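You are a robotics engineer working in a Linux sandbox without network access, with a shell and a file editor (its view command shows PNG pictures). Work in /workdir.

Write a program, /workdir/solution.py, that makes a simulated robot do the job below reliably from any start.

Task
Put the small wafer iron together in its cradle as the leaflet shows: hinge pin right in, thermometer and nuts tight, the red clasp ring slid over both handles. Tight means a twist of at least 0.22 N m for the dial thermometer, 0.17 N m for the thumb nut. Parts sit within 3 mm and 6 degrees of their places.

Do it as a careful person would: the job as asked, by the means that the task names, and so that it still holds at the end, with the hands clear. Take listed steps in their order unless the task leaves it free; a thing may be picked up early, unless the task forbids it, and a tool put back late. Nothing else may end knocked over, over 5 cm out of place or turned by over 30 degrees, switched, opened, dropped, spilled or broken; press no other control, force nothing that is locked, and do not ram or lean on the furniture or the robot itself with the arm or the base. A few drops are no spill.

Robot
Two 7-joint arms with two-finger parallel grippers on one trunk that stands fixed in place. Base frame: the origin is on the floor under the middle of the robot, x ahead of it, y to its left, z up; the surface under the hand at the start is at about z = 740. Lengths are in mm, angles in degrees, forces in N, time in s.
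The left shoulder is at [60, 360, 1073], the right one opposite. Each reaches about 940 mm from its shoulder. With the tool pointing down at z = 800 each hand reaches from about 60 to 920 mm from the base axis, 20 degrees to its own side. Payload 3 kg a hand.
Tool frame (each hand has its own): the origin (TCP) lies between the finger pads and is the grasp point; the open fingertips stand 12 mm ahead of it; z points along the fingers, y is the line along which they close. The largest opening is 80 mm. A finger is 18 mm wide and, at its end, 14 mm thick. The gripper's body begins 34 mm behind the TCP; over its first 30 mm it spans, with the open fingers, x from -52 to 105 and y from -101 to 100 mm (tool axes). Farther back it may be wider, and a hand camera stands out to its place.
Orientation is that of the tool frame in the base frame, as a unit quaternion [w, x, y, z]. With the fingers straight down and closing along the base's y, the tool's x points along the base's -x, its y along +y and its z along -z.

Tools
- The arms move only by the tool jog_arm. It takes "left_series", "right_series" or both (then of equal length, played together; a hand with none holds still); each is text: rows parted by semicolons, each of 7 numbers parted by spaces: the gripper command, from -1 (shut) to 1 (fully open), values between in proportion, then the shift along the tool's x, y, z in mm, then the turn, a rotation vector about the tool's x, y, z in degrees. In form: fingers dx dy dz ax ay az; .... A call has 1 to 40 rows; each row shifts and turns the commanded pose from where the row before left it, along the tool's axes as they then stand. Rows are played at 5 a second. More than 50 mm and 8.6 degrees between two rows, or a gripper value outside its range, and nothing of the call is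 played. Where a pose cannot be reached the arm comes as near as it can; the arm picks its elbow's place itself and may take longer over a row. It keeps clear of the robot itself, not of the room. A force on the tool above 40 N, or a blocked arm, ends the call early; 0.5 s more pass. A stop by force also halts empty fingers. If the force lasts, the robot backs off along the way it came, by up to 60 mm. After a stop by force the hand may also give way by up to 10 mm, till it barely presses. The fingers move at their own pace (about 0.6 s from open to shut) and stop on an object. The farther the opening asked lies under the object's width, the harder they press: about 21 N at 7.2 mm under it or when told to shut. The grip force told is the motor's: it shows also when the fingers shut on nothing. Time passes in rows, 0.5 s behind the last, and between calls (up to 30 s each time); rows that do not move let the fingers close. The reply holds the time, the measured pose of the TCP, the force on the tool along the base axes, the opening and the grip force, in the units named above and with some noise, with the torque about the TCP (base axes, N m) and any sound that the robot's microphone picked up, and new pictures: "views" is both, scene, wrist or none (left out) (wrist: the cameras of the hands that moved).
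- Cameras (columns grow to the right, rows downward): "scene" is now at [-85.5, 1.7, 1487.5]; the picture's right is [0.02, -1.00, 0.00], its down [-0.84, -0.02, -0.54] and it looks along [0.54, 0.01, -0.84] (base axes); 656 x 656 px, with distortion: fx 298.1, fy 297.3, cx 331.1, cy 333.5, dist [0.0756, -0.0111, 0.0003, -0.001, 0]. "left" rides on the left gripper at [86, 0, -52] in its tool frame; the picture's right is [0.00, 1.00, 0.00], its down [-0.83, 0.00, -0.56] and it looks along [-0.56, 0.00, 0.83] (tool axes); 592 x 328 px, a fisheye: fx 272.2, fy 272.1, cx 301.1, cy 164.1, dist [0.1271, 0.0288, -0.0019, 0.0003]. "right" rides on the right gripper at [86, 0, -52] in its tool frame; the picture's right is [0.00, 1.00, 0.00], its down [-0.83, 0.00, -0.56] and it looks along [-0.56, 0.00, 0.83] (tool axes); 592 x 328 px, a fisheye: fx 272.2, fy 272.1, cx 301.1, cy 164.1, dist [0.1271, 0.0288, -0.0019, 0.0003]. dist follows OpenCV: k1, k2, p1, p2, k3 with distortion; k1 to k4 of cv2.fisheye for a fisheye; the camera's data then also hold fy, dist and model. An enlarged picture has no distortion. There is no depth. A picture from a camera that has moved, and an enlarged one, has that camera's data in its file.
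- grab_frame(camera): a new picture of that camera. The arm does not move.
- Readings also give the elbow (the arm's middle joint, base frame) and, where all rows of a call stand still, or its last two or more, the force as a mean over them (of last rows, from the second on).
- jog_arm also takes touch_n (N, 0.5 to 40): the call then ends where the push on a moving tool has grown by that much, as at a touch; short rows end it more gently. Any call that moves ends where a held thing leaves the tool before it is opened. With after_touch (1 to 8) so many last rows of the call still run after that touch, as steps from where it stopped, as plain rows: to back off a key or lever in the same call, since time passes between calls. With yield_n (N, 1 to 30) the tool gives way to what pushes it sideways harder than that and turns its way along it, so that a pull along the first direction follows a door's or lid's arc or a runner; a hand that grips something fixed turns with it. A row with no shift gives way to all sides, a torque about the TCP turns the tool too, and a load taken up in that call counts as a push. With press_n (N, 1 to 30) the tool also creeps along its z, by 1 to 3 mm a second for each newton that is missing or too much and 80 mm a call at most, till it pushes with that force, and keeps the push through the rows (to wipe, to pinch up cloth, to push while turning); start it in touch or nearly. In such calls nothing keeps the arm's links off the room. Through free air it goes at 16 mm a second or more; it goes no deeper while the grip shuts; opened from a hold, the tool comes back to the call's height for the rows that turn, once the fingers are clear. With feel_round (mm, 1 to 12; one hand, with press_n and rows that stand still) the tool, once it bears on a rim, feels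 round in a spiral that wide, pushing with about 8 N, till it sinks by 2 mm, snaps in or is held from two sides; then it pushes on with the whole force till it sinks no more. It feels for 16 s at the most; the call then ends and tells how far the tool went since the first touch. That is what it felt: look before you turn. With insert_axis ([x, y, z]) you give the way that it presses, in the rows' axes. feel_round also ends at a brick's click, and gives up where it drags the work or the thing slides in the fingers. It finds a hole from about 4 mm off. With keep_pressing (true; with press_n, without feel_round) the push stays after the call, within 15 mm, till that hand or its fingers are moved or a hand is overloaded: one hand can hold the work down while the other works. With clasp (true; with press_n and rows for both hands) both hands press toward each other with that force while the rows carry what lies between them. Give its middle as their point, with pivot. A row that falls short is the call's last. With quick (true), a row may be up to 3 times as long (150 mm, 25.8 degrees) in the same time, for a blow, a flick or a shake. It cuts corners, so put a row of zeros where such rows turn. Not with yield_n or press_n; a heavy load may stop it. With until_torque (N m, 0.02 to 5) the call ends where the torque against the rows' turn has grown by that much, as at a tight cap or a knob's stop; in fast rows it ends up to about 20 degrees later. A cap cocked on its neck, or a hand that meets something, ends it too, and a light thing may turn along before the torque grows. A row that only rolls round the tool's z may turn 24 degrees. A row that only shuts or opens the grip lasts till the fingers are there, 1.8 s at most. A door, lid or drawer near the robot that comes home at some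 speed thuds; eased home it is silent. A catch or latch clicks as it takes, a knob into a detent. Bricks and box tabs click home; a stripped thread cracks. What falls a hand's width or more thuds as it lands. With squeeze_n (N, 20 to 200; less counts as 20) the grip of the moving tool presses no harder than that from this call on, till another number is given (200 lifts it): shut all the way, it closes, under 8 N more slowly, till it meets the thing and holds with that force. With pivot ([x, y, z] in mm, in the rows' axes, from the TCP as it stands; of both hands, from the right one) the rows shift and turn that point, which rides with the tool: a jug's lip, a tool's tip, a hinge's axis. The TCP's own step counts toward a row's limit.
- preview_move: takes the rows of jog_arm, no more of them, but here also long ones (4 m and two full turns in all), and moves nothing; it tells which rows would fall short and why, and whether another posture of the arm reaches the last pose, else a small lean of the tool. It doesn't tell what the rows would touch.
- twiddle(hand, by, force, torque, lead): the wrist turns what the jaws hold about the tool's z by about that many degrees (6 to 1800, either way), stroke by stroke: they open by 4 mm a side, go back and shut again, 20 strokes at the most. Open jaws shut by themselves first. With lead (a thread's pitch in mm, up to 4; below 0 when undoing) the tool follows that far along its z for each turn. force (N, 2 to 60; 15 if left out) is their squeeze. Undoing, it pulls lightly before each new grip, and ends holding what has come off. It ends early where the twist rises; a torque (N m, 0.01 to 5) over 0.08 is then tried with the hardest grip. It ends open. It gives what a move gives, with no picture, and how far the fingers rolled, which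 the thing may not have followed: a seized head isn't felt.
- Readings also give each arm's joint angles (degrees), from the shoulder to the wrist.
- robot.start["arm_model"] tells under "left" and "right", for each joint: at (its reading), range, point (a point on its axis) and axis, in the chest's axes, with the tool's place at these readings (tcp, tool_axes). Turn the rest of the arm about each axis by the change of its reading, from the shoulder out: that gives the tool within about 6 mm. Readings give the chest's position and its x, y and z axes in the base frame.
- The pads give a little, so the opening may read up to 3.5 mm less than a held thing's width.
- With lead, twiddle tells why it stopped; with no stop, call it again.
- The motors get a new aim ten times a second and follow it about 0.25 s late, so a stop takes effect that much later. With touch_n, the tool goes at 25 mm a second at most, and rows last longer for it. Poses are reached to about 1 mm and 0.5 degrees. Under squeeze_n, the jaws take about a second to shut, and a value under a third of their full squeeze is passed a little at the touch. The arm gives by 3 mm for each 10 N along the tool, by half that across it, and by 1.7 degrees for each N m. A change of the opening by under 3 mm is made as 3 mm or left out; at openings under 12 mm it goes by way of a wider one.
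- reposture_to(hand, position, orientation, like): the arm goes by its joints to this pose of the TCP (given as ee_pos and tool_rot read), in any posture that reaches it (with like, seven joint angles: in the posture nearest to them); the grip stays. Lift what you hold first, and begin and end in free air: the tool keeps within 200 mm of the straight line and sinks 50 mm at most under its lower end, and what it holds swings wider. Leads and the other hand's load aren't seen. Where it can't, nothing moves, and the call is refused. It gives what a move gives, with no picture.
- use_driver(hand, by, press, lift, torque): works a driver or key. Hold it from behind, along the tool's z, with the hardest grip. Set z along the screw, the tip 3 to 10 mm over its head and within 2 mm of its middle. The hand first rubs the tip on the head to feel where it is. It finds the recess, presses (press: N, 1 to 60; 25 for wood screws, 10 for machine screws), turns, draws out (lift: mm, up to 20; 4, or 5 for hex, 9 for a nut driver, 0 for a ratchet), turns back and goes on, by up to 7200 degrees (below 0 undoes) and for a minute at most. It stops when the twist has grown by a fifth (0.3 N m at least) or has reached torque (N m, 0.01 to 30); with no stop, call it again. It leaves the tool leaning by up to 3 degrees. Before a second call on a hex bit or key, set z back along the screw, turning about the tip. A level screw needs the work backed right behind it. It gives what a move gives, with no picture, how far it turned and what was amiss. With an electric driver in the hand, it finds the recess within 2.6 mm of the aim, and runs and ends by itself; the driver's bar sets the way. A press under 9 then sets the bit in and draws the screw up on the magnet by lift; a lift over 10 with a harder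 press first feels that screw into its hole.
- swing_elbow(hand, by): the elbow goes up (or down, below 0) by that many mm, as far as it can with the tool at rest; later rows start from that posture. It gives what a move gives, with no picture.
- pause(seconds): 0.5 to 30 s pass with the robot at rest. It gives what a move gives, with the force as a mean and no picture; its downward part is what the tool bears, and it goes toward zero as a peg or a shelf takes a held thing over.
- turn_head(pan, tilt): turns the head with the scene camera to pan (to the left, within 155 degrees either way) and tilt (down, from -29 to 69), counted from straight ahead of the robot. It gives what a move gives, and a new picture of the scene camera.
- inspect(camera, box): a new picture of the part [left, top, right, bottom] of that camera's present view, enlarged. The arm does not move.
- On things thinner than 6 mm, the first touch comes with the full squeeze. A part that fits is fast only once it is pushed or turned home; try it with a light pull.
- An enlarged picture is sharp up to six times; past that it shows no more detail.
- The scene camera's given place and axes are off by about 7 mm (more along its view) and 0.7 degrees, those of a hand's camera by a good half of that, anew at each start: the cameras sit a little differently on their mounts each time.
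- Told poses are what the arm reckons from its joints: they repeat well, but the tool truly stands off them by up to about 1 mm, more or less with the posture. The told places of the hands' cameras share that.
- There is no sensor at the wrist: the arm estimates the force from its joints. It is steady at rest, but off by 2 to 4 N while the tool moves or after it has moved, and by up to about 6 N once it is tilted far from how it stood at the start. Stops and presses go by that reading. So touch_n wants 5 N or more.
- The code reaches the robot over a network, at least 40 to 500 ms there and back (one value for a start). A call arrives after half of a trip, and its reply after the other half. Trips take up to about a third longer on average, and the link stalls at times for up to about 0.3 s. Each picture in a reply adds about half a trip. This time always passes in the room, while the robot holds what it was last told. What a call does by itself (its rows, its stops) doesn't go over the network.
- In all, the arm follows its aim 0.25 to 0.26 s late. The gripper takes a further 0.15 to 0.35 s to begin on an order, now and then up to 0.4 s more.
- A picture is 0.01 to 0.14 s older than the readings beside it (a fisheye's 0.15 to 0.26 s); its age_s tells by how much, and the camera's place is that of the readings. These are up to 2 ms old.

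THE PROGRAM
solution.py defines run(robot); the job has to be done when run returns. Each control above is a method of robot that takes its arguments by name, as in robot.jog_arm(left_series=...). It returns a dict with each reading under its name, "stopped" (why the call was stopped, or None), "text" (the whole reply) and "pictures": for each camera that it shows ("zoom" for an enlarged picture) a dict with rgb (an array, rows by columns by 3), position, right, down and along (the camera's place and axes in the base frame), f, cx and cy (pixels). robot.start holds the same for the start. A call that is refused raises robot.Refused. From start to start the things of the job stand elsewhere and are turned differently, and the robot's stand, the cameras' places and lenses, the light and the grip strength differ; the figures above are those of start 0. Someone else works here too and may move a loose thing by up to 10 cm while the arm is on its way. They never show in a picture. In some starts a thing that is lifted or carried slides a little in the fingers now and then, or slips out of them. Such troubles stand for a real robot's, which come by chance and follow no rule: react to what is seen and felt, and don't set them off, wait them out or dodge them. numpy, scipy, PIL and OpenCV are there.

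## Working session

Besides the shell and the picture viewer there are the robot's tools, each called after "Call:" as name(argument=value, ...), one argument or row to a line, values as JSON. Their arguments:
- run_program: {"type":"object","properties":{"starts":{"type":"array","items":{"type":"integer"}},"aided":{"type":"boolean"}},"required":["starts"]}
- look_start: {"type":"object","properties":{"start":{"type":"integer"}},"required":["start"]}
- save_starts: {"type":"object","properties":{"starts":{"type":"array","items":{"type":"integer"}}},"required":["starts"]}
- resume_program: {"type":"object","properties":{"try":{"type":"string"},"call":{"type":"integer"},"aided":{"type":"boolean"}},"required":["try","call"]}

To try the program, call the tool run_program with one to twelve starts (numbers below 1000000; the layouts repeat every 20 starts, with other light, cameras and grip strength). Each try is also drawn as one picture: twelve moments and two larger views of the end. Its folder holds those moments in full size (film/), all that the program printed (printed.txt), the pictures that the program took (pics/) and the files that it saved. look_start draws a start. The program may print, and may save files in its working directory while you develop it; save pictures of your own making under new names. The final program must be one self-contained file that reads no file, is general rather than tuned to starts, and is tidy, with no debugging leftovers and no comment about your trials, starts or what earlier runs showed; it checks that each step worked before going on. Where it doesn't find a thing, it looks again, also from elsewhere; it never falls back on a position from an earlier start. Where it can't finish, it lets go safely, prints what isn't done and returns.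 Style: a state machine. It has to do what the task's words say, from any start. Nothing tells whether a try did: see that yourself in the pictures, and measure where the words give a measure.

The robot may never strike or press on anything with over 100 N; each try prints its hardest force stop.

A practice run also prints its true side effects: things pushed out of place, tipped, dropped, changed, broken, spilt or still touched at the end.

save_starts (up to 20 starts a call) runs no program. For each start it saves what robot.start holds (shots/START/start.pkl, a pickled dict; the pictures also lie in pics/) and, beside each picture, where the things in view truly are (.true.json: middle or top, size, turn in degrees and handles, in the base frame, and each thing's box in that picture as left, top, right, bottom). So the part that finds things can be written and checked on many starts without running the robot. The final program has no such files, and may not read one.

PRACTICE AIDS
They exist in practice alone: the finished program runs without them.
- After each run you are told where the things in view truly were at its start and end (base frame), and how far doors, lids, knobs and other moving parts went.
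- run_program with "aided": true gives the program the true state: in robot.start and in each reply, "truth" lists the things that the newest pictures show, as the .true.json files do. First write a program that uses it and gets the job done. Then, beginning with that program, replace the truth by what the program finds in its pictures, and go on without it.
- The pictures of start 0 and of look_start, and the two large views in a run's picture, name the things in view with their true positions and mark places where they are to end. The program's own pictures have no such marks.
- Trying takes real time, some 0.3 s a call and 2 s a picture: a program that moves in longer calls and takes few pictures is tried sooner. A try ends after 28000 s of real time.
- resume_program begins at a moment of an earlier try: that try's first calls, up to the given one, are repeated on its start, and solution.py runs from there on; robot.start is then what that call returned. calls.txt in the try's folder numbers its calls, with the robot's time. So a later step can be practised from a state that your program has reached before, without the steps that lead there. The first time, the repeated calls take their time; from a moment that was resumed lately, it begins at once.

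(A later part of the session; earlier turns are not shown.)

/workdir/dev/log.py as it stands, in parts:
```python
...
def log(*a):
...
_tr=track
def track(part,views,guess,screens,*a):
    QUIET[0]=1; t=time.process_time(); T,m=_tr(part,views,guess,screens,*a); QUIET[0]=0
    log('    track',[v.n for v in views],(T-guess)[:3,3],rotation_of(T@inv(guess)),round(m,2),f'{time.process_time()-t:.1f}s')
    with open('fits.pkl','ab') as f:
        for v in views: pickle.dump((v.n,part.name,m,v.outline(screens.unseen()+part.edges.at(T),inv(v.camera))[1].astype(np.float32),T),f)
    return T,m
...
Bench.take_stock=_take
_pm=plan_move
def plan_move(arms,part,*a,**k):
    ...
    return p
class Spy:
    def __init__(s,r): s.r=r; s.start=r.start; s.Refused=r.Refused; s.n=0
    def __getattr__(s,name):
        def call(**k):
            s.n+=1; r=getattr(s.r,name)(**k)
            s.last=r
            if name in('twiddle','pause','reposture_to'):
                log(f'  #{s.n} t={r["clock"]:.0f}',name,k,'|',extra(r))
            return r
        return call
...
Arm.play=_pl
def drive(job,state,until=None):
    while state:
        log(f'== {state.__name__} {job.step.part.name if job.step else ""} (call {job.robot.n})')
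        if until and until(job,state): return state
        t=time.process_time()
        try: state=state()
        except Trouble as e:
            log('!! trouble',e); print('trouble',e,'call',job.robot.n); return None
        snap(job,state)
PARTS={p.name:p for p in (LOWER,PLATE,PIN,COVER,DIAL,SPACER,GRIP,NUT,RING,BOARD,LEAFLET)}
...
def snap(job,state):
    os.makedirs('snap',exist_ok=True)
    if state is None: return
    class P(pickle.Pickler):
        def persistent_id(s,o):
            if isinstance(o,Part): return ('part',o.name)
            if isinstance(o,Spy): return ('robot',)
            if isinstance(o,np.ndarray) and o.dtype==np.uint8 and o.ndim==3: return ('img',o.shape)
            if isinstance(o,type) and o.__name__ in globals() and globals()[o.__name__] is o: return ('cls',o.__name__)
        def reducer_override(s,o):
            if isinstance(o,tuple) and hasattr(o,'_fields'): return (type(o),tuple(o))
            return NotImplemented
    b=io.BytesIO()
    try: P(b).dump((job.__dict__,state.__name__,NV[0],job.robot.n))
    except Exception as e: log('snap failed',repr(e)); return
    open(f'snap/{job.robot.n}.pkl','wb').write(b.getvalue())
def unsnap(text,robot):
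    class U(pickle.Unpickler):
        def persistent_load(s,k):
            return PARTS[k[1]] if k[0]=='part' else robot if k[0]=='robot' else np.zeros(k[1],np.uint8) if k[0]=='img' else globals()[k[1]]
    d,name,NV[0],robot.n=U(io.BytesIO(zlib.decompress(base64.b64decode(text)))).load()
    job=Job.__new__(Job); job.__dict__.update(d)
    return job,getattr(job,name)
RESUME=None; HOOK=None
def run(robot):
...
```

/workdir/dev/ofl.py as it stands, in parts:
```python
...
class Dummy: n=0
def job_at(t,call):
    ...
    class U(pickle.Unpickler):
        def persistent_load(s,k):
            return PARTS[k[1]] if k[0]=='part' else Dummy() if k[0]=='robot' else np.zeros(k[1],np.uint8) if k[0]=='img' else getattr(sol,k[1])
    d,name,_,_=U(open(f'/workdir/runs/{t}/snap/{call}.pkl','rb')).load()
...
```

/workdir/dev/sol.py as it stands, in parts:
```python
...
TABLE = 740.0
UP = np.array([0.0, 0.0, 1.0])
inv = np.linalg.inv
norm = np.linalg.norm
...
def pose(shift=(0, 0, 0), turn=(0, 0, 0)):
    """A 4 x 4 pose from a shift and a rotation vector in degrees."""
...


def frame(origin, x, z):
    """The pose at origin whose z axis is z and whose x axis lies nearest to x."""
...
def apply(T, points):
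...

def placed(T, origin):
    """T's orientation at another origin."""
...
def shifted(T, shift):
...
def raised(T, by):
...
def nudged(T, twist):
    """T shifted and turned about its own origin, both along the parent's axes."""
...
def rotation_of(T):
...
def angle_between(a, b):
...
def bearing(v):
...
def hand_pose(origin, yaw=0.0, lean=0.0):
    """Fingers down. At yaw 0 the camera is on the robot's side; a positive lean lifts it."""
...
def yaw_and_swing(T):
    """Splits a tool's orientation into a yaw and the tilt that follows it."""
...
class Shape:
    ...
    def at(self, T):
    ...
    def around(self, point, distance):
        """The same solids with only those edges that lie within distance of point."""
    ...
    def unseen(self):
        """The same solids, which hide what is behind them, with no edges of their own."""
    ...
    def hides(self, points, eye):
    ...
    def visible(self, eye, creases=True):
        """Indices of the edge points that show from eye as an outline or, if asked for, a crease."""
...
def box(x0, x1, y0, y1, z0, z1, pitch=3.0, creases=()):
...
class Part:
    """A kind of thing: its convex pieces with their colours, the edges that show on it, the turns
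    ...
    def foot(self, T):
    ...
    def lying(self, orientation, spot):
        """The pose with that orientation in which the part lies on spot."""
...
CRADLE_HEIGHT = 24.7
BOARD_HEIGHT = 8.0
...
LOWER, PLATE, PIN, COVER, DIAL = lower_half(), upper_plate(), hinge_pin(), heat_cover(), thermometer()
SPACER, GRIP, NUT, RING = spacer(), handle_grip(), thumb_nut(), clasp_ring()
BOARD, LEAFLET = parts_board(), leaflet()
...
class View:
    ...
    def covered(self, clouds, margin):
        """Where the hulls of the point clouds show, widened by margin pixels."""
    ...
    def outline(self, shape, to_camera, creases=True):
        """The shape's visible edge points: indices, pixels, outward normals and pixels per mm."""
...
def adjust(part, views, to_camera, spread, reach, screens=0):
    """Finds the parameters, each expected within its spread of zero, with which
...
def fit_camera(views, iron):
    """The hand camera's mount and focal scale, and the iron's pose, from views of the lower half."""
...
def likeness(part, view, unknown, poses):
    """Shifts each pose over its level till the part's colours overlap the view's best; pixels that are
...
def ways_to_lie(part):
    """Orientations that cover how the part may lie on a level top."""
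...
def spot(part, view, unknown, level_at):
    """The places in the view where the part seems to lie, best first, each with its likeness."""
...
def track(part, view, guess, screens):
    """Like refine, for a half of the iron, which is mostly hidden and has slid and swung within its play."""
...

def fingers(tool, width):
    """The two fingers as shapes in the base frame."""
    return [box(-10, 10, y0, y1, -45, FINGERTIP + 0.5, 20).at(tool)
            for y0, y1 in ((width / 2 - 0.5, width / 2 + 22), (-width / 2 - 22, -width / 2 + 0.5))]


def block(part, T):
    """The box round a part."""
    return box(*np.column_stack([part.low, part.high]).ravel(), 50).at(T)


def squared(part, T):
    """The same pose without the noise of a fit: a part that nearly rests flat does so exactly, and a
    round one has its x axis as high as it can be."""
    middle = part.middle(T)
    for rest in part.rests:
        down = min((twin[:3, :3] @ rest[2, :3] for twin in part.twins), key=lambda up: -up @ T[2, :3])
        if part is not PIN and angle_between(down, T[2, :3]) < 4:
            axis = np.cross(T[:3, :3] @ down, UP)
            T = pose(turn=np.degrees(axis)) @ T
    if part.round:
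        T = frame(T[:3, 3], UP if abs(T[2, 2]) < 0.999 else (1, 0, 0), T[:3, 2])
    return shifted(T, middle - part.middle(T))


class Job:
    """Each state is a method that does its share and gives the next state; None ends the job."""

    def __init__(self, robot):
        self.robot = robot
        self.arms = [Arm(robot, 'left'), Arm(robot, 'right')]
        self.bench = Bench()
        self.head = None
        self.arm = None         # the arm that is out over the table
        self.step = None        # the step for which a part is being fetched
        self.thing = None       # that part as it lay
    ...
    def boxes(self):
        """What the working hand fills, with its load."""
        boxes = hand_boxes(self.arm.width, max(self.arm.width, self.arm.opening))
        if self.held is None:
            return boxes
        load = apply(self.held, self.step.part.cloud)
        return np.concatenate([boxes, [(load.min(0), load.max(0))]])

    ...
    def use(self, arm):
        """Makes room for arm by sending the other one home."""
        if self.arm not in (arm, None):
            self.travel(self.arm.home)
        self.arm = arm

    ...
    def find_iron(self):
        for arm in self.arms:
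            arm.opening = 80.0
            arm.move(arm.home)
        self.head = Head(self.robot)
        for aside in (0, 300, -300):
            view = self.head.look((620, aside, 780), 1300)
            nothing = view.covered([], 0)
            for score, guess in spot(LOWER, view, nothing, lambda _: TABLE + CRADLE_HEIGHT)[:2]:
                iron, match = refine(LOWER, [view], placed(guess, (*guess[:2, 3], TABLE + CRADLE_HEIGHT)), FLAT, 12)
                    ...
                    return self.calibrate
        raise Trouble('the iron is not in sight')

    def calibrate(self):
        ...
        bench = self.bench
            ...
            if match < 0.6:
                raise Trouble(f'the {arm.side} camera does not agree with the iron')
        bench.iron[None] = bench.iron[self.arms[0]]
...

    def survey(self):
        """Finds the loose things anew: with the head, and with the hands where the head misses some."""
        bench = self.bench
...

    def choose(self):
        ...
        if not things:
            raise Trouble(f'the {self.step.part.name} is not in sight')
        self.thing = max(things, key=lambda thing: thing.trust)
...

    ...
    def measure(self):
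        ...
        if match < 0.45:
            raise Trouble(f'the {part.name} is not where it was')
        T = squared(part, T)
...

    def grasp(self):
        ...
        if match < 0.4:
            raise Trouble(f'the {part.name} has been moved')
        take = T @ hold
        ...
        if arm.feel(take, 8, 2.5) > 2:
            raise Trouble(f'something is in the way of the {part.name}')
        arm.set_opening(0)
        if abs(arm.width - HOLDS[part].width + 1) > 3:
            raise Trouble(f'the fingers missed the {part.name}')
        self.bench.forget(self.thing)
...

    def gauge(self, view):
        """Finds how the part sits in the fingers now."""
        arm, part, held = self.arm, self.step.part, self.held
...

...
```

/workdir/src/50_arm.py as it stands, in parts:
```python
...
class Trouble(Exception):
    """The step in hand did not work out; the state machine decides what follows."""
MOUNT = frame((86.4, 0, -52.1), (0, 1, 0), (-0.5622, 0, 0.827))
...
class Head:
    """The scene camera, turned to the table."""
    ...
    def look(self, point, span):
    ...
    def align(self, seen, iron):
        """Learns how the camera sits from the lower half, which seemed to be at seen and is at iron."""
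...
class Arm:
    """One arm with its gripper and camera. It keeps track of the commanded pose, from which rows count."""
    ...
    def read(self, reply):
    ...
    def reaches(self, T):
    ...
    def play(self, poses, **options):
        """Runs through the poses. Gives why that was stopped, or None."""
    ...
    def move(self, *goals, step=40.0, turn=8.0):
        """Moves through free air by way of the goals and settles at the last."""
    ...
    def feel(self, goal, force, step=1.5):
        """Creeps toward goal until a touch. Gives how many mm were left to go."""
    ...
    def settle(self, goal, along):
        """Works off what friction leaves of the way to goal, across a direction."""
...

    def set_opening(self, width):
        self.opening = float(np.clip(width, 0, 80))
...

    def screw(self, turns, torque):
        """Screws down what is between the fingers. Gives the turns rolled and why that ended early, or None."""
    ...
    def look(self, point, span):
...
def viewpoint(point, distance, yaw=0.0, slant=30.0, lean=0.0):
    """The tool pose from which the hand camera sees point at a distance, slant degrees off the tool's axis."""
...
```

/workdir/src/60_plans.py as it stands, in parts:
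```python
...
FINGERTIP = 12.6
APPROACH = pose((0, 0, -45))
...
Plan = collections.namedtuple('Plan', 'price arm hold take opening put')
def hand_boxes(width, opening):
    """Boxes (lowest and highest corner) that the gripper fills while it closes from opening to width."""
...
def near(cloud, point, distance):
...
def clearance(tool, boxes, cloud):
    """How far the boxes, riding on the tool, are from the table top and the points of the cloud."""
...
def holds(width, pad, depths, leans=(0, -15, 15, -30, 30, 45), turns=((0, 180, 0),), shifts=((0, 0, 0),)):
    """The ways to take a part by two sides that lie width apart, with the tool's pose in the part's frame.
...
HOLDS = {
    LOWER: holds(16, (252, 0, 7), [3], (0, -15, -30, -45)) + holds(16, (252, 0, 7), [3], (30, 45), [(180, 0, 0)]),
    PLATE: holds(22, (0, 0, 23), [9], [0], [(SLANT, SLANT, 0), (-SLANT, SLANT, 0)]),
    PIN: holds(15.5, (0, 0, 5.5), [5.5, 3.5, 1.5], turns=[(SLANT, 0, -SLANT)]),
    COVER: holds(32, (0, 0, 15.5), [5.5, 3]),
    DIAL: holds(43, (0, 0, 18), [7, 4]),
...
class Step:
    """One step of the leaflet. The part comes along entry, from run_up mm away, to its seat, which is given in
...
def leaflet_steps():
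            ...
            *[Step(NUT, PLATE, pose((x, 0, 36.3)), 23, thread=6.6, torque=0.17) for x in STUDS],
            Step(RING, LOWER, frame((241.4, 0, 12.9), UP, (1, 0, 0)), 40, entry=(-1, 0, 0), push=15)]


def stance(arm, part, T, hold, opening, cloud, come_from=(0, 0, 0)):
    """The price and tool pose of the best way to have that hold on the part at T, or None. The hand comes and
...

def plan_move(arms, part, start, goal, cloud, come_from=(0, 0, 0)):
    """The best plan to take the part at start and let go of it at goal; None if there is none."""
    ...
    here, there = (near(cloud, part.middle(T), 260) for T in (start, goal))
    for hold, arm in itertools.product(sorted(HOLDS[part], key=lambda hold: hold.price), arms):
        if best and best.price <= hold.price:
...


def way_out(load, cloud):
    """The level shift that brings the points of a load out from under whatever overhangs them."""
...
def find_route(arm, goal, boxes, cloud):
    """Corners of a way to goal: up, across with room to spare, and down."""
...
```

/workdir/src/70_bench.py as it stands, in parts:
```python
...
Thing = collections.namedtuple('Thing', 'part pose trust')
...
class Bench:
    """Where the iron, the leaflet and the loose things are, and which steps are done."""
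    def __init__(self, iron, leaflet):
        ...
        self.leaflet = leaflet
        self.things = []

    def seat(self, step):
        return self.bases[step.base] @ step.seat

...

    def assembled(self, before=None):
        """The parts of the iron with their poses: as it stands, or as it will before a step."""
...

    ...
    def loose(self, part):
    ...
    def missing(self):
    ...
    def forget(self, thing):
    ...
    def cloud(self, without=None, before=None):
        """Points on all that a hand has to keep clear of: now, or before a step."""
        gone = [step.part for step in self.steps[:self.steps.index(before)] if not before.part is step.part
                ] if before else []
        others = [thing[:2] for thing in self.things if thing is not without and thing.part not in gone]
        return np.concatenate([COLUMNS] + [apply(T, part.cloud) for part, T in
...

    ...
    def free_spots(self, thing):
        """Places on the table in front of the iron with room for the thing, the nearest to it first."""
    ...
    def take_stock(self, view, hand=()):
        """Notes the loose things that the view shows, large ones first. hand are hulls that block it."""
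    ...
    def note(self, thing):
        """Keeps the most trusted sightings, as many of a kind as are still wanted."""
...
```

```bash
cd /workdir; python3 - <<'E'
s=open('src/60_plans.py').read()
s=s.replace('''    LOWER: holds(16, (252, 0, 7), [3], (0, -15, -30, -45)) + holds(16, (252, 0, 7), [3], (30, 45), [(180, 0, 0)]),
''','''    LOWER: holds(16, (252, 0, 7), [3], (-15, -30), [(180, 0, 0)]),
''')
s=s.replace('''Step(RING, LOWER, frame((241.4, 0, 12.9), UP''','''Step(RING, PLATE, frame((241.4, 0, 2.2), UP''')
s=s.replace('def plan_move(arms, part','def plan_move(arm, part').replace('''    for hold, arm in itertools.product(sorted(HOLDS[part], key=lambda hold: hold.price), arms):''','''    for hold in sorted(HOLDS[part], key=lambda hold: hold.price):''')
open('src/60_plans.py','w').write(s)
s=open('src/70_bench.py').read()
s=s.replace('''        self.things = []

    def seat''','''        self.things = []
        self.square = False     # the handles have been lined up, and not been shaken since

    def seat''')
s=s.replace('''        gone = [step.part for step in self.steps[:self.steps.index(before)] if not before.part is step.part
                ] if before else []
''','''        gone = {step.part for step in self.steps[:self.steps.index(before)]} - {before.part} if before else ()
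''')
s=s.replace('''    def assembled(self, before=None):''','''    def next_step(self):
        return next((step for step in self.steps if step.shaken or not step.done), None)

    def assembled(self, before=None):''')
open('src/70_bench.py','w').write(s)
E
cat > src/80_job.py <<'E'


# ---------------------------------------------------------------- the state machine

def fingers(tool, width):
    """The two fingers as shapes."""
    return [box(-10, 10, y0, y1, -45, FINGERTIP + 0.5, 20).at(tool)
            for y0, y1 in ((width / 2 - 0.5, width / 2 + 22), (-width / 2 - 22, -width / 2 + 0.5))]


def block(part, T):
    """The box round a part."""
    return box(*np.column_stack([part.low, part.high]).ravel(), 50).at(T)


def steadied(part, T):
    """The same pose without the noise of a fit: a part that nearly rests flat does so exactly, and a
    round one has its x axis as high as it can be."""
    middle = part.middle(T)
    for rest in part.rests:
        down = min((twin[:3, :3] @ rest[2, :3] for twin in part.twins), key=lambda up: -up @ T[2, :3])
        if part is not PIN and angle_between(down, T[2, :3]) < 4:
            T = pose(turn=np.degrees(np.cross(T[:3, :3] @ down, UP))) @ T
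    if part.round:
        T = frame(T[:3, 3], UP if abs(T[2, 2]) < 0.999 else (1, 0, 0), T[:3, 2])
    return shifted(T, middle - part.middle(T))


class Job:
    """Each state is a method that does its share and gives the next state; None ends the job.
    A state that fails raises Trouble, which leads to the state recover."""

    def __init__(self, robot):
        self.robot = robot
        self.arms = [Arm(robot, 'left'), Arm(robot, 'right')]
        self.head = self.bench = None
        self.arm = None         # the arm that is out over the table
        self.step = None        # the step whose part is being handled
        self.thing = None       # that part as it lay
        self.spot = None        # where it is to be set down, if it cannot go straight to its seat
        self.plan = None
        self.held = None        # its pose in the tool's frame while it is in the hand
        self.failed = None      # the state that failed last
        self.setbacks = collections.Counter()

    # ------------------------------------------------------------ moving

    def boxes(self):
        """What the working hand fills, with its load."""
        boxes = hand_boxes(self.arm.width, max(self.arm.width, self.arm.opening))
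        if self.held is None:
            return boxes
        load = apply(self.held, self.step.part.cloud)
        return np.concatenate([boxes, [(load.min(0), load.max(0))]])

    def travel(self, goal):
        pace = dict(step=25, turn=6) if self.held is not None else {}
        self.arm.move(*find_route(self.arm, goal, self.boxes(), self.bench.cloud()), **pace)

    def use(self, arm):
        """Makes room for arm by sending the other one home."""
        if self.arm not in (arm, None):
            self.travel(self.arm.home)
        self.arm = arm

    def nearest_arm(self, point):
        return min(self.arms, key=lambda arm: norm(point - arm.shoulder))

    def short_of_seat(self, distance):
        """The tool pose with which the held part is that far from its seat."""
        return shifted(self.bench.seat(self.step) @ inv(self.held), -distance * self.bench.entry(self.step))

    def way_to_go(self, T):
        """How far the step's part at T is short of its seat, and how far off the line that leads there."""
        part, entry = self.step.part, self.bench.entry(self.step)
        miss = part.middle(self.bench.seat(self.step)) - part.middle(T)
        return miss @ entry, norm(np.cross(miss, entry))

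    def is_entering(self, T):
        short, aside = self.way_to_go(T)
        return short < self.step.run_up - 8 and aside < 2

    def release(self):
        self.arm.set_opening(max(self.arm.width, self.plan.hold.width + 6))
        self.held = None
        self.arm.move(self.arm.aim @ APPROACH, step=10)

    # ------------------------------------------------------------ planning

    def best_plan(self, start, goal, cloud, come_from=(0, 0, 0)):
        plans = [plan_move(arm, self.step.part, start, goal, cloud, come_from) for arm in self.arms]
        return min(filter(None, plans), key=lambda plan: plan.price + 2 * (plan.arm is not self.arm), default=None)

    def plan_to_seat(self, start):
        bench, step = self.bench, self.step
        return self.best_plan(start, bench.seat(step), bench.cloud(self.thing, before=step),
                              -step.run_up * bench.entry(step))

    def plan_to_table(self):
        """Finds a place and a way for the thing to lie from which it can go to its seat, and a plan to bring
        it there. A small part may be set down aslant, to drop flat."""
        part, cloud = self.step.part, self.bench.cloud(self.thing)
        for place, rest, yaw in itertools.product(self.bench.free_spots(self.thing)[:3], part.rests, (0, 180, 90, -90)):
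            turn = pose(turn=(0, 0, yaw))
            onward = self.plan_to_seat(part.lying(turn @ rest, place))
            for slant in (0, 25)[:1 + (part.radius < 20)] if onward and onward.price < 8 else ():
                self.spot = part.lying(turn @ pose(turn=(0, slant, 0)) @ rest, place)
                plan = self.best_plan(self.thing.pose, self.spot, cloud)
                if plan:
                    return plan
        raise Trouble(f'no hand can take the {part.name}')

    # ------------------------------------------------------------ looking

    def hand(self, tool=None):
        """The working hand's fingers and load, which hide what lies behind them."""
        tool = self.arm.tcp if tool is None else tool
        load = [] if self.held is None else [block(self.step.part, tool @ self.held)]
        return sum(fingers(tool, self.arm.width) + load).unseen()

    def look_from(self, point, distance, turn, span, target=None, unlike=None):
        """A view of point from about that distance and that turn off the straight way, if there is room for
        one. It is to show the target points past the iron, and to differ from the view unlike."""
        arm, solids, options = self.arm, self.bench.solids(), []
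        ahead = bearing(point - arm.shoulder) / 2
        postures = ((30, 0), (42, 0), (15, 0), (42, -15), (30, -15), (42, -30), (30, 20))
        for aside, farther, posture in itertools.product((0, -25, 25, -50, 50, -80, 80), (0, 50), postures):
            tool = viewpoint(point, distance + farther, ahead + turn + aside, *posture)
            eye = apply(tool, MOUNT[:3, 3])
            if arm.reaches(tool) and (unlike is None or angle_between(eye - point, unlike.eye - point) > 24):
                hidden = 0 if target is None else solids.hides(target, eye).mean()
                options.append((abs(aside) / 200 + farther / 1000 + postures.index(posture) / 200 + hidden, tool))
        cloud = near(self.bench.cloud(), point, 450)
        for _, tool in sorted(options, key=lambda option: option[0]):
            if clearance(tool, hand_boxes(0, 80), cloud) > 20:
                self.travel(tool)
                return arm.look(point, span)
        return None

    def look_round(self, point, turn=0, target=None):
        """Takes stock of what lies round point."""
        view = self.look_from(point, 260, turn, 400, target)
        if view:
            self.bench.take_stock(view, [finger.points for finger in fingers(view.tool, self.arm.width)])

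    def sight(self, base, view, point, screens):
        """Finds just where a half of the iron is near point: both have play. Tells whether it was found."""
        bench = self.bench
        group, screens = bench.group(base), screens + bench.solids(but=base)
        T, match = track(Part(base.name, [(group, 'black')]), view, bench.bases[base], screens)
        if match > 0.4:
            mark = Part(base.name, [(group.around(apply(inv(T), point), self.step.part.radius + 32), 'black')])
            fine, fit = refine(mark, [view], T, [0.7, 0.7, 0.1, 0, 0, 0], 1.2, screens)
            bench.bases[base] = frame((fine if fit > 0.4 else T)[:3, 3], T[:3, 0], UP)
        return match > 0.4

    def gauge(self):
        """Finds how the part sits in the fingers now."""
        arm, part, held = self.arm, self.step.part, self.held
        view = arm.look(part.middle(arm.tcp @ held), min(400, 40 + 2.4 * part.radius))
        twist, match = adjust(part, [view], lambda x, _: inv(arm.mount) @ nudged(held, x), [0.7, 0.3, 1.5, 0.5, 4, 1],
                              4, sum(fingers(inv(held), arm.width)).unseen())
        if match < 0.35 or arm.width < self.plan.hold.width - 5:
            raise Trouble(f'the {part.name} has slipped in the fingers')
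        self.held = nudged(held, twist)

    def lookout(self):
        """A pose before the seat from which the camera sees the most of it past the held part."""
        bench, step = self.bench, self.step
        hover, base = self.short_of_seat(step.run_up), bench.bases[step.base]
        mark = bench.group(step.base).at(base).around(step.part.middle(bench.seat(step)), step.part.radius + 20)
        past = apply(self.held, step.part.cloud)[:, 0].max()
        cloud, solids, options = bench.cloud(), bench.solids(but=step.base), [(0, hover)]
        for rise, back in itertools.product((0, 12, 35), (0, 0.5 * past, past, past + 20)):
            tool = raised(hover, rise) @ pose((-back, 0, 0))
            if self.arm.reaches(tool) and clearance(tool, self.boxes(), cloud) > 5:
                shown = (mark + solids + self.hand(tool)).visible(apply(tool, MOUNT[:3, 3]))
                options.append((len(shown) * (1 - (rise + back) / 400), tool))
        return max(options, key=lambda option: option[0])[1]

    def locate(self, view):
        """The step's part on its way into the seat, and how well that fits the view."""
        bench, step = self.bench, self.step
        part, seat, entry = step.part, bench.seat(step), bench.entry(step)
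        self.sight(step.base, view, part.middle(seat), self.hand() + part.solid.at(seat))
        screens = self.hand() + bench.solids(but=part)
        spread = [2, 2, 1.5, 1, 1, 1.5] if part is PLATE else np.r_[0.6 + 1.4 * abs(entry), 1, 1, 1]
        fits = [refine(part, [view], shifted(seat, -short * entry), spread, 1.9, screens)
                for short in np.arange(0, step.run_up - 8, 3)]
        return max(fits, key=lambda fit: fit[1] - 0.005 * self.way_to_go(fit[0])[0])

    # ------------------------------------------------------------ states: getting to know the table

    def find_iron(self):
        self.arm = None
        for arm in self.arms:
            arm.opening = 80.0
            arm.move(arm.home)
        self.head = Head(self.robot)
        for aside in (0, 300, -300):
            view = self.head.look((620, aside, 780), 1300)
            nothing = view.covered([], 0)
            for score, guess in spot(LOWER, view, nothing, lambda _: TABLE + CRADLE_HEIGHT)[:2]:
                guess = placed(guess, (*guess[:2, 3], TABLE + CRADLE_HEIGHT))
                closer = self.head.look(LOWER.middle(guess), 560)
                iron, match = refine(LOWER, [closer], guess, [20, 20, 0, 0, 0, 10], 25)
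                if score > 0.5 and match > 0.5:
                    behind = [pose((iron[0, 3] + 150, iron[1, 3] - 60, TABLE), (0, 0, a)) for a in range(-24, 25, 4)]
                    guess = likeness(LEAFLET, view, nothing, behind)[1]
                    self.bench = Bench(iron, refine(LEAFLET, [view], guess, [30, 30, 0, 0, 0, 6], 25)[0])
                    return self.calibrate
        raise Trouble('the iron is not in sight')

    def calibrate(self):
        """Each hand views the lower half from several sides to learn how its camera sits; then the head does."""
        bench = self.bench
        seen = iron = bench.bases[LOWER]
        for arm in self.arms:
            self.use(arm)
            end = -75 if arm.sign * seen[1, 0] < 0 else 235
            sights = [(70, 300, 0, 460), (0, 220, 65, 260), (0, 220, -65, 260), (end, 160, 40, 130),
                      (end, 160, -40, 130)]
            views = [self.look_from(apply(iron, (x, 0, 10)), *how) for x, *how in sights]
            arm.mount, arm.focus, iron, match = fit_camera([view for view in views if view], iron)
            if match < 0.55:
                raise Trouble(f'the {arm.side} camera does not agree with the iron')
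        self.use(None)
        self.head.align(seen, iron)
        self.bench = Bench(frame(iron[:3, 3], iron[:3, 0], UP), shifted(bench.leaflet, (iron - seen)[:3, 3]))
        return self.survey

    def survey(self):
        """Finds the loose things anew: with the head, and with the hands where the head misses some."""
        bench = self.bench
        self.use(None)
        bench.things = []
        centre = bench.bases[LOWER][:3, 3]
        for aside in (-90, -420, 240):
            bench.take_stock(self.head.look(centre + (-70, aside, -20), 620))
        turn = (0, 60, -60)[self.setbacks[self.step] % 3]
        for ahead, aside in [(70, -170), (70, 130), *itertools.product((-200, 0, 130), (-420, -200, 0, 220))]:
            if not bench.missing():
                break
            point = centre + (ahead, aside, -20)
            self.use(self.nearest_arm(point))
            self.look_round(point, turn, point[None])
        return self.choose

    # ------------------------------------------------------------ states: one part

    def choose(self):
        """Picks what to do next."""
        bench = self.bench
        self.step = bench.next_step()
        if self.step is None:
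            return self.finish
        if self.step.shaken:
            return self.review
        if self.step.part is RING and not bench.square:
            return self.line_up
        if not bench.loose(self.step.part):
            raise Trouble(f'the {self.step.part.name} is not in sight')
        self.thing = max(bench.loose(self.step.part), key=lambda thing: thing.trust)
        plan = self.plan_to_seat(self.thing.pose)
        self.use(plan.arm if plan else self.nearest_arm(self.thing.pose[:3, 3]))
        return self.measure

    def measure(self):
        """Finds the part among its neighbours, and then from two sides just how it lies."""
        part, bench = self.step.part, self.bench
        was = part.middle(self.thing.pose)
        self.look_round(was, 0, apply(self.thing.pose, part.cloud[::12]))
        self.thing = max(bench.loose(part), key=lambda thing: thing.trust - norm(part.middle(thing.pose) - was) / 400)
        point, target = part.middle(self.thing.pose), apply(self.thing.pose, part.cloud[::12])
        distance, span = 150 + part.radius, 50 + 2.4 * part.radius
        first = self.look_from(point, distance, -35, span, target)
        views = [view for view in (first, self.look_from(point, distance, 35, span, target, first)) if view]
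        spread = [8, 8, 5, 12, 12, 12] if part.radius < 40 else [8, 8, 2, 2, 2, 8]
        T, match = refine(part, views, self.thing.pose, spread, 8, bench.solids())
        for way in ways_to_lie(part)[::2] if part.radius < 20 else ():
            guess = shifted(way, part.middle(T) - part.middle(way))
            T, match = max((T, match), refine(part, views, guess, spread, 4, bench.solids()), key=lambda fit: fit[1])
        bench.forget(self.thing)
        if match < 0.45:
            raise Trouble(f'the {part.name} is not where it was')
        T = steadied(part, T)
        level = min((TABLE, TABLE + BOARD_HEIGHT), key=lambda level: abs(level - part.foot(T)))
        self.thing = Thing(part, raised(T, max(0, level - part.foot(T))), 1.0)
        bench.note(self.thing)
        self.spot = None
        self.plan = self.plan_to_seat(self.thing.pose) or self.plan_to_table()
        if self.plan.arm is self.arm:
            return self.grasp
        self.use(self.plan.arm)
        return self.measure

    def grasp(self):
        """Takes a last look from close by, takes the part and lifts it clear."""
        arm, part, plan, bench, T = self.arm, self.step.part, self.plan, self.bench, self.thing.pose
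        arm.opening = plan.opening
        self.travel(plan.take @ APPROACH)
        view, screens = arm.look(part.middle(T), 40 + 2.4 * part.radius), self.hand() + bench.solids()
        if len((screens + part.edges.at(T)).visible(view.eye)) > 0.3 * len(part.edges.at(T).visible(view.eye)):
            T, match = refine(part, [view], T, [2, 2, 0.2, 0, 0, 0 if part.round else 1], 4, screens)
            if match < 0.4:
                raise Trouble(f'the {part.name} has been moved')
        take = T @ inv(self.thing.pose) @ plan.take
        arm.move(take @ APPROACH, take @ pose((0, 0, -32)))
        if arm.feel(take, 8, 2.5) > 2:
            raise Trouble(f'something is in the way of the {part.name}')
        arm.set_opening(0)
        if abs(arm.width - plan.hold.width + 0.5) > 3:
            raise Trouble(f'the fingers missed the {part.name}')
        bench.forget(self.thing)
        goal = bench.seat(self.step) if self.spot is None else self.spot
        self.held = min((inv(arm.tcp) @ T @ twin for twin in part.twins),
                        key=lambda held: norm(rotation_of(inv(goal) @ plan.put @ held)))
        if self.is_entering(T):
            return self.push
        shift = way_out(apply(T, part.cloud), bench.cloud())
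        self.plan = plan._replace(take=shifted(take, shift))
        arm.move(raised(take, 2), raised(self.plan.take, 2), raised(self.plan.take, 25), step=6)
        return self.carry if self.spot is None else self.set_down

    def set_down(self):
        """Lays the part on the table: at the spot chosen for it, or back where it came from."""
        arm, part = self.arm, self.step.part
        tool = self.plan.take if self.spot is None else self.spot @ inv(self.held)
        self.travel(raised(tool, 25))
        arm.feel(raised(tool, -3), 6)
        self.bench.note(Thing(part, arm.tcp @ self.held, 1.0))
        self.release()
        self.setbacks[self.step] += 1
        return self.choose if self.setbacks[self.step] < PATIENCE else self.finish

    def carry(self):
        """Brings the part before its seat and looks just where both are."""
        arm, step, bench = self.arm, self.step, self.bench
        self.travel(self.lookout())
        self.gauge()
        point = step.part.middle(bench.seat(step))
        if not self.sight(step.base, arm.look(point, min(300, 90 + 2 * step.part.radius)), point, self.hand()):
            raise Trouble(f'the seat of the {step.part.name} is not in sight')
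        hover = self.short_of_seat(step.run_up)
        arm.move(placed(hover, (*hover[:2, 3], max(hover[2, 3], arm.aim[2, 3]))), hover,
                 self.short_of_seat(step.run_up - 3), step=12)
        arm.settle(self.short_of_seat(step.run_up - 3), bench.entry(step))
        return self.push

    def push(self):
        """Feels the part home, or down to its thread. Where it bears on a rim, it feels round for the way in."""
        arm, step = self.arm, self.step
        beyond = 10 + step.thread
        short = arm.feel(self.short_of_seat(-10), step.push) - beyond
        if short > 3.5:
            along = self.bench.entry(step) @ arm.aim[:3, :3]
            arm.play([arm.aim] * 5, press_n=8, feel_round=4, insert_axis=along.tolist())
            short = arm.feel(shifted(arm.aim, (short + 10) * self.bench.entry(step)), step.push) - 10
        if short > 3.5:
            raise Trouble(f'the {step.part.name} stuck {short:.0f} mm short')
        if step.torque or step.slides:
            for other in self.bench.steps:
                other.shaken = other.done and other.slides
        if step.torque:
            return self.tighten
        self.release()
        return self.check

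    def tighten(self):
        """Screws the part down with the hand on its axis, until the wrist feels more than the twist asked for.
        Where the fingers slip before that, it is tried with less to spare."""
        arm, step = self.arm, self.step
        T = arm.tcp @ self.held
        turns = max(0, self.way_to_go(T)[0]) + 1.5
        hold = min(HOLDS[step.part], key=lambda hold: hold.price)
        centred = hand_pose(step.part.middle(T) + (hold.tool[2, 3] - step.part.centre[2]) * UP, yaw_and_swing(arm.aim)[0])
        self.held, self.bench.square = None, False
        if norm((centred - arm.tcp)[:3, 3]) > 1.2 or angle_between(arm.tcp[:3, 2], -UP) > 1.5:
            arm.set_opening(hold.width + 8)
            arm.move(centred, step=4, turn=3)
        for spare in (1.3, 1.15, 1.03):
            stopped = None
            while turns > 0.1 and not stopped:
                rolled, stopped = arm.screw(turns, spare * step.torque)
                turns -= max(rolled, 0.2)
            if stopped:
                step.tight = 'twist' in stopped
                break
            turns = 0.2
        self.release()
        return self.check

    def review(self):
        """Goes to look at a part that may have slid out of its seat."""
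        self.use(self.nearest_arm(self.bench.seat(self.step)[:3, 3]))
        self.step.done = self.step.shaken = False
        return self.check

    def check(self):
        """Looks whether the part sits right. One that is on its way in, but not home, is taken again."""
        step, part, bench = self.step, self.step.part, self.bench
        seat = bench.seat(step)
        point, span, match = part.middle(seat), min(400, 60 + 2.4 * part.radius), 0
        view = self.arm.look(point, span) if norm(self.arm.tcp[:3, 3] - point) < 130 else None
        for turn in (-60, 60, 0):
            if view:
                T, match = self.locate(view)
            if match > 0.5:
                break
            view = self.look_from(point, 150 + part.radius, turn, span, apply(seat, part.cloud[::12]))
        else:
            raise Trouble(f'the {part.name} is not in its place')
        short, aside = self.way_to_go(T)
        turned = norm(rotation_of(inv(bench.seat(step)) @ T))
        if step.tight and abs(short) < (1.2 if step.slides else 2) and aside < 2.5 and turned < 4:
            step.done = True
            if part is PLATE:
                bench.bases[PLATE] = frame((*T[:2, 3], seat[2, 3]), T[:3, 0], UP)
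            return self.choose
        self.setbacks[step] += 0.5
        self.thing, self.spot, step.tight = Thing(part, steadied(part, T), 1.0), None, not step.torque
        plan = self.plan_to_seat(self.thing.pose)
        if plan is None or self.setbacks[step] > PATIENCE:
            raise Trouble(f'the {part.name} does not go home')
        self.use(plan.arm)
        self.plan = plan._replace(put=plan.take)
        return self.grasp

    def line_up(self):
        """Pinches the ends of the handles, so that one lies over the other and the ring can pass."""
        bench = self.bench
        cloud = bench.cloud()
        cloud = cloud[norm(cloud - apply(bench.bases[LOWER], (256, 0, 12)), axis=1) > 26]
        options = [(stance(arm, LOWER, bench.bases[LOWER], hold, 46, cloud), arm, hold)
                   for arm in self.arms for hold in HOLDS[LOWER]]
        options = [(found[0] + hold.price, arm, hold) for found, arm, hold in options if found]
        if not options:
            raise Trouble('no hand can reach the ends of the handles')
        price, arm, hold = min(options, key=lambda option: option[0])
        self.use(arm)
        self.plan, arm.opening = Plan(price, arm, hold, None, 46, None), 46
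        self.travel(bench.bases[LOWER] @ hold.tool @ APPROACH)
        tips = self.sight_tips()
        pinch = bench.bases[LOWER] @ hold.tool
        arm.move(pinch @ APPROACH)
        if arm.feel(pinch, 8, 2.5) > 2:
            raise Trouble('something is in the way at the ends of the handles')
        arm.set_opening(0)
        lined_up = abs(arm.width - hold.width) < 2.5
        self.release()
        if not lined_up or self.sight_tips() > max(2.5, tips / 2):
            raise Trouble('the handles do not line up')
        bench.square = True
        return self.choose

    def sight_tips(self):
        """How far the end of one handle is off to the side of the other."""
        bases = self.bench.bases
        point = apply(bases[LOWER], (245, 0, 12))
        view = self.arm.look(point, 120)
        for base in (PLATE, LOWER):
            self.sight(base, view, point, self.hand())
        return abs(apply(inv(bases[LOWER]) @ bases[PLATE], (250, 0, 0))[1])

    # ------------------------------------------------------------ states: setbacks and the end

    def after(self, state, trouble):
        """The state that follows one that failed."""
        print(f'{state.__name__}: {trouble}')
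        self.failed = state
        self.setbacks[self.step] += 1
        if state == self.finish:
            return None
        return self.recover if self.setbacks[self.step] < PATIENCE else self.finish

    def recover(self):
        """Gets the hand clear. With the part still in it, it tries again; else it looks where the part is."""
        arm, step = self.arm, self.step
        for each in self.arms:
            each.rest()
        if self.failed in (self.find_iron, self.calibrate):
            self.use(None)
            return self.find_iron
        if self.held is not None and arm.width > self.plan.hold.width - 5:
            short, aside = self.way_to_go(arm.tcp @ self.held)
            if short < step.run_up and aside < 12:
                arm.move(shifted(arm.aim, (short - step.run_up) * self.bench.entry(step)), step=4)
            return self.carry if self.spot is None and self.setbacks[step] % 3 < 2 else self.set_down
        if self.failed in (self.choose, self.survey, self.search) or arm is None:
            return self.survey
        if self.failed == self.line_up:
            self.release()
            return self.choose
        at_seat = self.failed in (self.push, self.tighten)
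        if self.held is not None:
            self.thing = Thing(step.part, arm.tcp @ self.held, 0)
        if self.failed not in (self.measure, self.check):
            self.release()
        return self.check if at_seat else self.search

    def search(self):
        """Looks for the part round the place where it was last."""
        bench, part = self.bench, self.step.part
        last = bench.seat(self.step) if self.failed == self.check else self.thing.pose
        point = np.r_[part.middle(last)[:2], TABLE]
        for turn in (0, 70, -70):
            self.look_round(point, turn)
            if part not in bench.missing():
                return self.choose
        raise Trouble(f'the {part.name} is lost')

    def finish(self):
        """Lays down what is still in the hand, takes the hands clear and tells what is not done."""
        if self.held is not None:
            with contextlib.suppress(Trouble, self.robot.Refused):
                self.spot = None
                self.set_down()
        steps = self.bench.steps if self.bench else leaflet_steps()
        undone = [step.part.name for step in steps if not step.done]
        print('Not done: ' + ', '.join(undone) if undone else 'The wafer iron is put together.')
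        self.use(None)
        return None


def run(robot):
    job = Job(robot)
    state = job.find_iron
    while state:
        try:
            state = state()
        except (Trouble, robot.Refused) as trouble:
            state = job.after(state, trouble)
E
python3 - <<'E'
s=open('/workdir/src/80_job.py').read()
s=s.replace('''def fingers(tool, width):''','''PATIENCE = 9    # setbacks in one step before the job is given up


def fingers(tool, width):''',1)
open('/workdir/src/80_job.py','w').write(s)
s=open('/workdir/src/50_arm.py').read()
s=s.replace('''    def set_opening(self, width):''','''    def rest(self):
        """Waits a moment and goes on from where the tool then is."""
        self.read(self.robot.pause(seconds=0.5))
        self.aim = self.tcp

    def set_opening(self, width):''')
open('/workdir/src/50_arm.py','w').write(s)
s=open('/workdir/dev/log.py').read()
s=s.replace('''def track(part,views,guess,screens,*a):
    QUIET[0]=1; t=time.process_time(); T,m=_tr(part,views,guess,screens,*a); QUIET[0]=0
    log('    track',[v.n for v in views]''','''def track(part,view,guess,screens,*a):
    QUIET[0]=1; t=time.process_time(); T,m=_tr(part,view,guess,screens,*a); QUIET[0]=0; views=[view]
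    log('    track',part.name,[v.n for v in views]''')
s=s.replace("pickle.dump((v.n,part.name,m,v.outline(screens.unseen()+part.edges.at(T)","pickle.dump((v.n,'T'+part.name,m,v.outline(screens.unseen()+part.edges.at(T)")
i=s.index('_pm=plan_move'); j=s.index('class Spy')
s=s[:i]+'''_pm=Job.best_plan
def _bp(self,*a,**k):
    t=time.process_time(); p=_pm(self,*a,**k)
    f=lambda T:f'{T[:3,3].round(0)} yaw {yaw_and_swing(T)[0]:.0f} sw {yaw_and_swing(T)[1][:2].round(0)}'
    log('    plan',self.step.part.name,f'{time.process_time()-t:.1f}s',p and f'{p.arm.side} {p.price:.1f} open {p.opening} take {f(p.take)} put {f(p.put)}')
    return p
Job.best_plan=_bp
_rf=refine; BATCH=[None]
def refine(part,views,guess,spread,reach=5.0,screens=None):
    if BATCH[0] is None or QUIET[0]: return _rf(part,views,guess,spread,reach,screens)
    if part not in PARTS.values(): return _rf(part,views,guess,spread,reach,screens)
    QUIET[0]=1; T,m=_rf(part,views,guess,spread,reach,screens); QUIET[0]=0
    BATCH[0].append((m,T,part,views,screens)); return T,m
def batched(f):
    def g(self,*a):
        BATCH[0]=[]
        try: return f(self,*a)
        finally:
            B,BATCH[0]=BATCH[0],None
            if B:
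                m,T,part,views,screens=max(B,key=lambda b:b[0])
                extra=np.round(self.way_to_go(T),1) if f.__name__=='locate' else ''
                log('    best',part.name,[v.n for v in views],part.middle(T).round(1),'z',T[:3,2].round(2),round(m,2),'of',np.round(sorted(b[0] for b in B)[::-1][1:4],2),extra)
                with open('fits.pkl','ab') as o:
                    for v in views: pickle.dump((v.n,part.name,m,v.outline(screens.unseen()+part.edges.at(T),inv(v.camera))[1].astype(np.float32),T),o)
    g.__name__=f.__name__; return g
Job.measure=batched(Job.measure); Job.locate=batched(Job.locate)
'''+s[j:]
s=s.replace("if name in('twiddle','pause','reposture_to'):","if name in('twiddle','reposture_to'):")
s=s.replace('''        except Trouble as e:
            log('!! trouble',e); print('trouble',e,'call',job.robot.n); return None
''','''        except (Trouble,job.robot.Refused) as e:
            log('!! trouble',e); print(f'[{job.robot.n}]',end=' '); state=job.after(state,e)
            if sum(job.setbacks.values())>MAXTROUBLE: snap(job,state); return None
''')
s=s.replace("def drive(job","MAXTROUBLE=7\ndef drive(job")
s=s.replace('''            if isinstance(o,Spy): return ('robot',)''','''            if isinstance(o,Spy): return ('robot',)
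            if getattr(o,'__self__',None) is job: return ('state',o.__name__)''')
s=s.replace('''            return PARTS[k[1]] if k[0]=='part' else robot if''','''            return PARTS[k[1]] if k[0]=='part' else getattr(job,k[1]) if k[0]=='state' else robot if''')
s=s.replace('''    d,name,NV[0],robot.n=U(io.BytesIO(zlib.decompress(base64.b64decode(text)))).load()
    job=Job.__new__(Job); job.__dict__.update(d)''','''    job=Job.__new__(Job)
    d,name,NV[0],robot.n=U(io.BytesIO(zlib.decompress(base64.b64decode(text)))).load()
    job.__dict__.update(d)''')
s=s.replace("open(f'snap/{job.robot.n}.pkl','wb').write(b.getvalue())","os.path.exists(f'snap/{job.robot.n}.pkl') or open(f'snap/{job.robot.n}.pkl','wb').write(b.getvalue())")
open('/workdir/dev/log.py','w').write(s)
s=open('/workdir/dev/ofl.py').read()
s=s.replace("else Dummy() if k[0]=='robot'","else k[1] if k[0]=='state' else Dummy() if k[0]=='robot'")
open('/workdir/dev/ofl.py','w').write(s)
E
dev/build.sh log.py; python3 -m pyflakes dev/sol.py 2>&1 | head; python3 -c "
import json
for s in (0,2,10,14):
  for t in json.load(open(f'/workdir/shots/{s}/pics/000_scene.true.json'))['things']:
    if any(k in t['name'] for k in('ring','spacer','nut','pin','plate','lower','leaflet','board')): print(s,{k:v for k,v in t.items() if k!='box'})
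" | cut -c1-200 | head -40
```

```text
python3.13: No module named pyflakes
0 {'name': 'upper baking plate', 'centre': [404.0, 263.0, 766.0], 'size': [368.0, 143.0, 51.0], 'yaw': 86.0, 'tilt': 0, 'foot_top_z': [740.0, 791.0]}
0 {'name': 'hinge pin', 'centre': [424.0, -180.0, 756.0], 'size': [15.0, 15.0, 70.0], 'yaw': -90.0, 'tilt': 90, 'foot_top_z': [748.0, 763.0]}
0 {'name': 'clasp ring', 'centre': [447.0, -456.0, 754.0], 'size': [14.0, 24.0, 27.0], 'yaw': 148.0, 'tilt': 0, 'foot_top_z': [740.0, 767.0]}
0 {'name': 'heat spacer', 'centre': [364.0, -48.0, 745.0], 'size': [16.0, 16.0, 10.0], 'yaw': -113.0, 'tilt': 0, 'foot_top_z': [740.0, 750.0]}
0 {'name': 'heat spacer', 'centre': [477.0, -66.0, 745.0], 'size': [16.0, 16.0, 10.0], 'yaw': -14.0, 'tilt': 0, 'foot_top_z': [740.0, 750.0]}
0 {'name': 'thumb nut', 'centre': [457.0, -250.0, 754.0], 'size': [22.0, 22.0, 12.0], 'yaw': -90.0, 'tilt': 0, 'foot_top_z': [748.0, 760.0]}
0 {'name': 'thumb nut', 'centre': [413.0, -399.0, 746.0], 'size': [22.0, 22.0, 12.0], 'yaw': 157.0, 'tilt': 0, 'foot_top_z': [740.0, 752.0]}
0 {'name': 'iron parts board', 'centre': [427.0, -245.0, 746.0], 'size': [210.0, 150.0, 13.0], 'yaw': -90.0, 'tilt': 0, 'foot_top_z': [740.0, 753.0]}
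0 {'name': 'small iron lower half', 'centre': [592.0, -5.0, 779.0], 'size': [371.0, 143.0, 29.0], 'yaw': -90.0, 'tilt': 0, 'foot_top_z': [764.0, 793.0]}
0 {'name': 'leaflet', 'centre': [823.0, -14.0, 873.0], 'size': [420.0, 193.0, 265.0], 'yaw': -95.0, 'tilt': 0, 'foot_top_z': [740.0, 1005.0]}
2 {'name': 'upper baking plate', 'centre': [402.0, 94.0, 766.0], 'size': [368.0, 143.0, 51.0], 'yaw': -93.0, 'tilt': 0, 'foot_top_z': [740.0, 791.0]}
2 {'name': 'hinge pin', 'centre': [412.0, -226.0, 756.0], 'size': [15.0, 15.0, 70.0], 'yaw': -88.0, 'tilt': 90, 'foot_top_z': [748.0, 763.0]}
2 {'name': 'clasp ring', 'centre': [431.0, -516.0, 754.0], 'size': [14.0, 24.0, 27.0], 'yaw': 176.0, 'tilt': 0, 'foot_top_z': [740.0, 767.0]}
2 {'name': 'heat spacer', 'centre': [437.0, -149.0, 745.0], 'size': [16.0, 16.0, 10.0], 'yaw': -87.0, 'tilt': 0, 'foot_top_z': [740.0, 750.0]}
2 {'name': 'heat spacer', 'centre': [339.0, -385.0, 749.0], 'size': [16.0, 16.0, 10.0], 'yaw': -157.0, 'tilt': 41, 'foot_top_z': [738.0, 760.0]}
2 {'name': 'thumb nut', 'centre': [455.0, -267.0, 754.0], 'size': [22.0, 22.0, 12.0], 'yaw': -12.0, 'tilt': 0, 'foot_top_z': [748.0, 760.0]}
2 {'name': 'thumb nut', 'centre': [518.0, -489.0, 746.0], 'size': [22.0, 22.0, 12.0], 'yaw': 9.0, 'tilt': 0, 'foot_top_z': [740.0, 752.0]}
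2 {'name': 'small iron lower half', 'centre': [592.0, -55.0, 779.0], 'size': [371.0, 143.0, 29.0], 'yaw': -90.0, 'tilt': 0, 'foot_top_z': [764.0, 793.0]}
2 {'name': 'iron parts board', 'centre': [417.0, -291.0, 746.0], 'size': [210.0, 150.0, 13.0], 'yaw': -88.0, 'tilt': 0, 'foot_top_z': [740.0, 753.0]}
2 {'name': 'leaflet', 'centre': [851.0, 46.0, 873.0], 'size': [420.0, 193.0, 265.0], 'yaw': -82.0, 'tilt': 0, 'foot_top_z': [740.0, 1005.0]}
10 {'name': 'upper baking plate', 'centre': [519.0, 160.0, 766.0], 'size': [368.0, 143.0, 51.0], 'yaw': -90.0, 'tilt': 0, 'foot_top_z': [740.0, 791.0]}
10 {'name': 'hinge pin', 'centre': [497.0, -168.0, 756.0], 'size': [15.0, 15.0, 70.0], 'yaw': -85.0, 'tilt': 90, 'foot_top_z': [748.0, 763.0]}
10 {'name': 'clasp ring', 'centre': [410.0, -306.0, 747.0], 'size': [14.0, 24.0, 27.0], 'yaw': 172.0, 'tilt': 90, 'foot_top_z': [740.0, 754.0]}
10 {'name': 'heat spacer', 'centre': [518.0, -92.0, 745.0], 'size': [16.0, 16.0, 10.0], 'yaw': -112.0, 'tilt': 0, 'foot_top_z': [740.0, 750.0]}
10 {'name': 'heat spacer', 'centre': [572.0, -295.0, 753.0], 'size': [16.0, 16.0, 10.0], 'yaw': 163.0, 'tilt': 0, 'foot_top_z': [748.0, 758.0]}
10 {'name': 'thumb nut', 'centre': [518.0, -274.0, 754.0], 'size': [22.0, 22.0, 12.0], 'yaw': 62.0, 'tilt': 0, 'foot_top_z': [748.0, 760.0]}
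10 {'name': 'thumb nut', 'centre': [532.0, -325.0, 754.0], 'size': [22.0, 22.0, 12.0], 'yaw': -100.0, 'tilt': 0, 'foot_top_z': [748.0, 760.0]}
10 {'name': 'iron parts board', 'centre': [506.0, -233.0, 746.0], 'size': [210.0, 150.0, 13.0], 'yaw': -85.0, 'tilt': 0, 'foot_top_z': [740.0, 753.0]}
10 {'name': 'small iron lower half', 'centre': [692.0, -5.0, 779.0], 'size': [371.0, 143.0, 29.0], 'yaw': -90.0, 'tilt': 0, 'foot_top_z': [764.0, 793.0]}
14 {'name': 'upper baking plate', 'centre': [413.0, 116.0, 766.0], 'size': [368.0, 143.0, 51.0], 'yaw': 93.0, 'tilt': 0, 'foot_top_z': [740.0, 791.0]}
14 {'name': 'hinge pin', 'centre': [449.0, -315.0, 756.0], 'size': [15.0, 15.0, 70.0], 'yaw': -89.0, 'tilt': 90, 'foot_top_z': [748.0, 763.0]}
14 {'name': 'clasp ring', 'centre': [384.0, -462.0, 762.0], 'size': [14.0, 24.0, 27.0], 'yaw': -75.0, 'tilt': 0, 'foot_top_z': [748.0, 775.0]}
14 {'name': 'heat spacer', 'centre': [539.0, -160.0, 745.0], 'size': [16.0, 16.0, 10.0], 'yaw': 102.0, 'tilt': 0, 'foot_top_z': [740.0, 750.0]}
14 {'name': 'heat spacer', 'centre': [528.0, -457.0, 753.0], 'size': [16.0, 16.0, 10.0], 'yaw': -46.0, 'tilt': 0, 'foot_top_z': [748.0, 758.0]}
14 {'name': 'thumb nut', 'centre': [493.0, -368.0, 754.0], 'size': [22.0, 22.0, 12.0], 'yaw': -76.0, 'tilt': 0, 'foot_top_z': [748.0, 760.0]}
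14 {'name': 'thumb nut', 'centre': [473.0, -473.0, 754.0], 'size': [22.0, 22.0, 12.0], 'yaw': -111.0, 'tilt': 0, 'foot_top_z': [748.0, 760.0]}
14 {'name': 'small iron lower half', 'centre': [642.0, -105.0, 779.0], 'size': [371.0, 143.0, 29.0], 'yaw': -90.0, 'tilt': 0, 'foot_top_z': [764.0, 793.0]}
14 {'name': 'iron parts board', 'centre': [453.0, -380.0, 746.0], 'size': [210.0, 150.0, 13.0], 'yaw': -89.0, 'tilt': 0, 'foot_top_z': [740.0, 753.0]}
```

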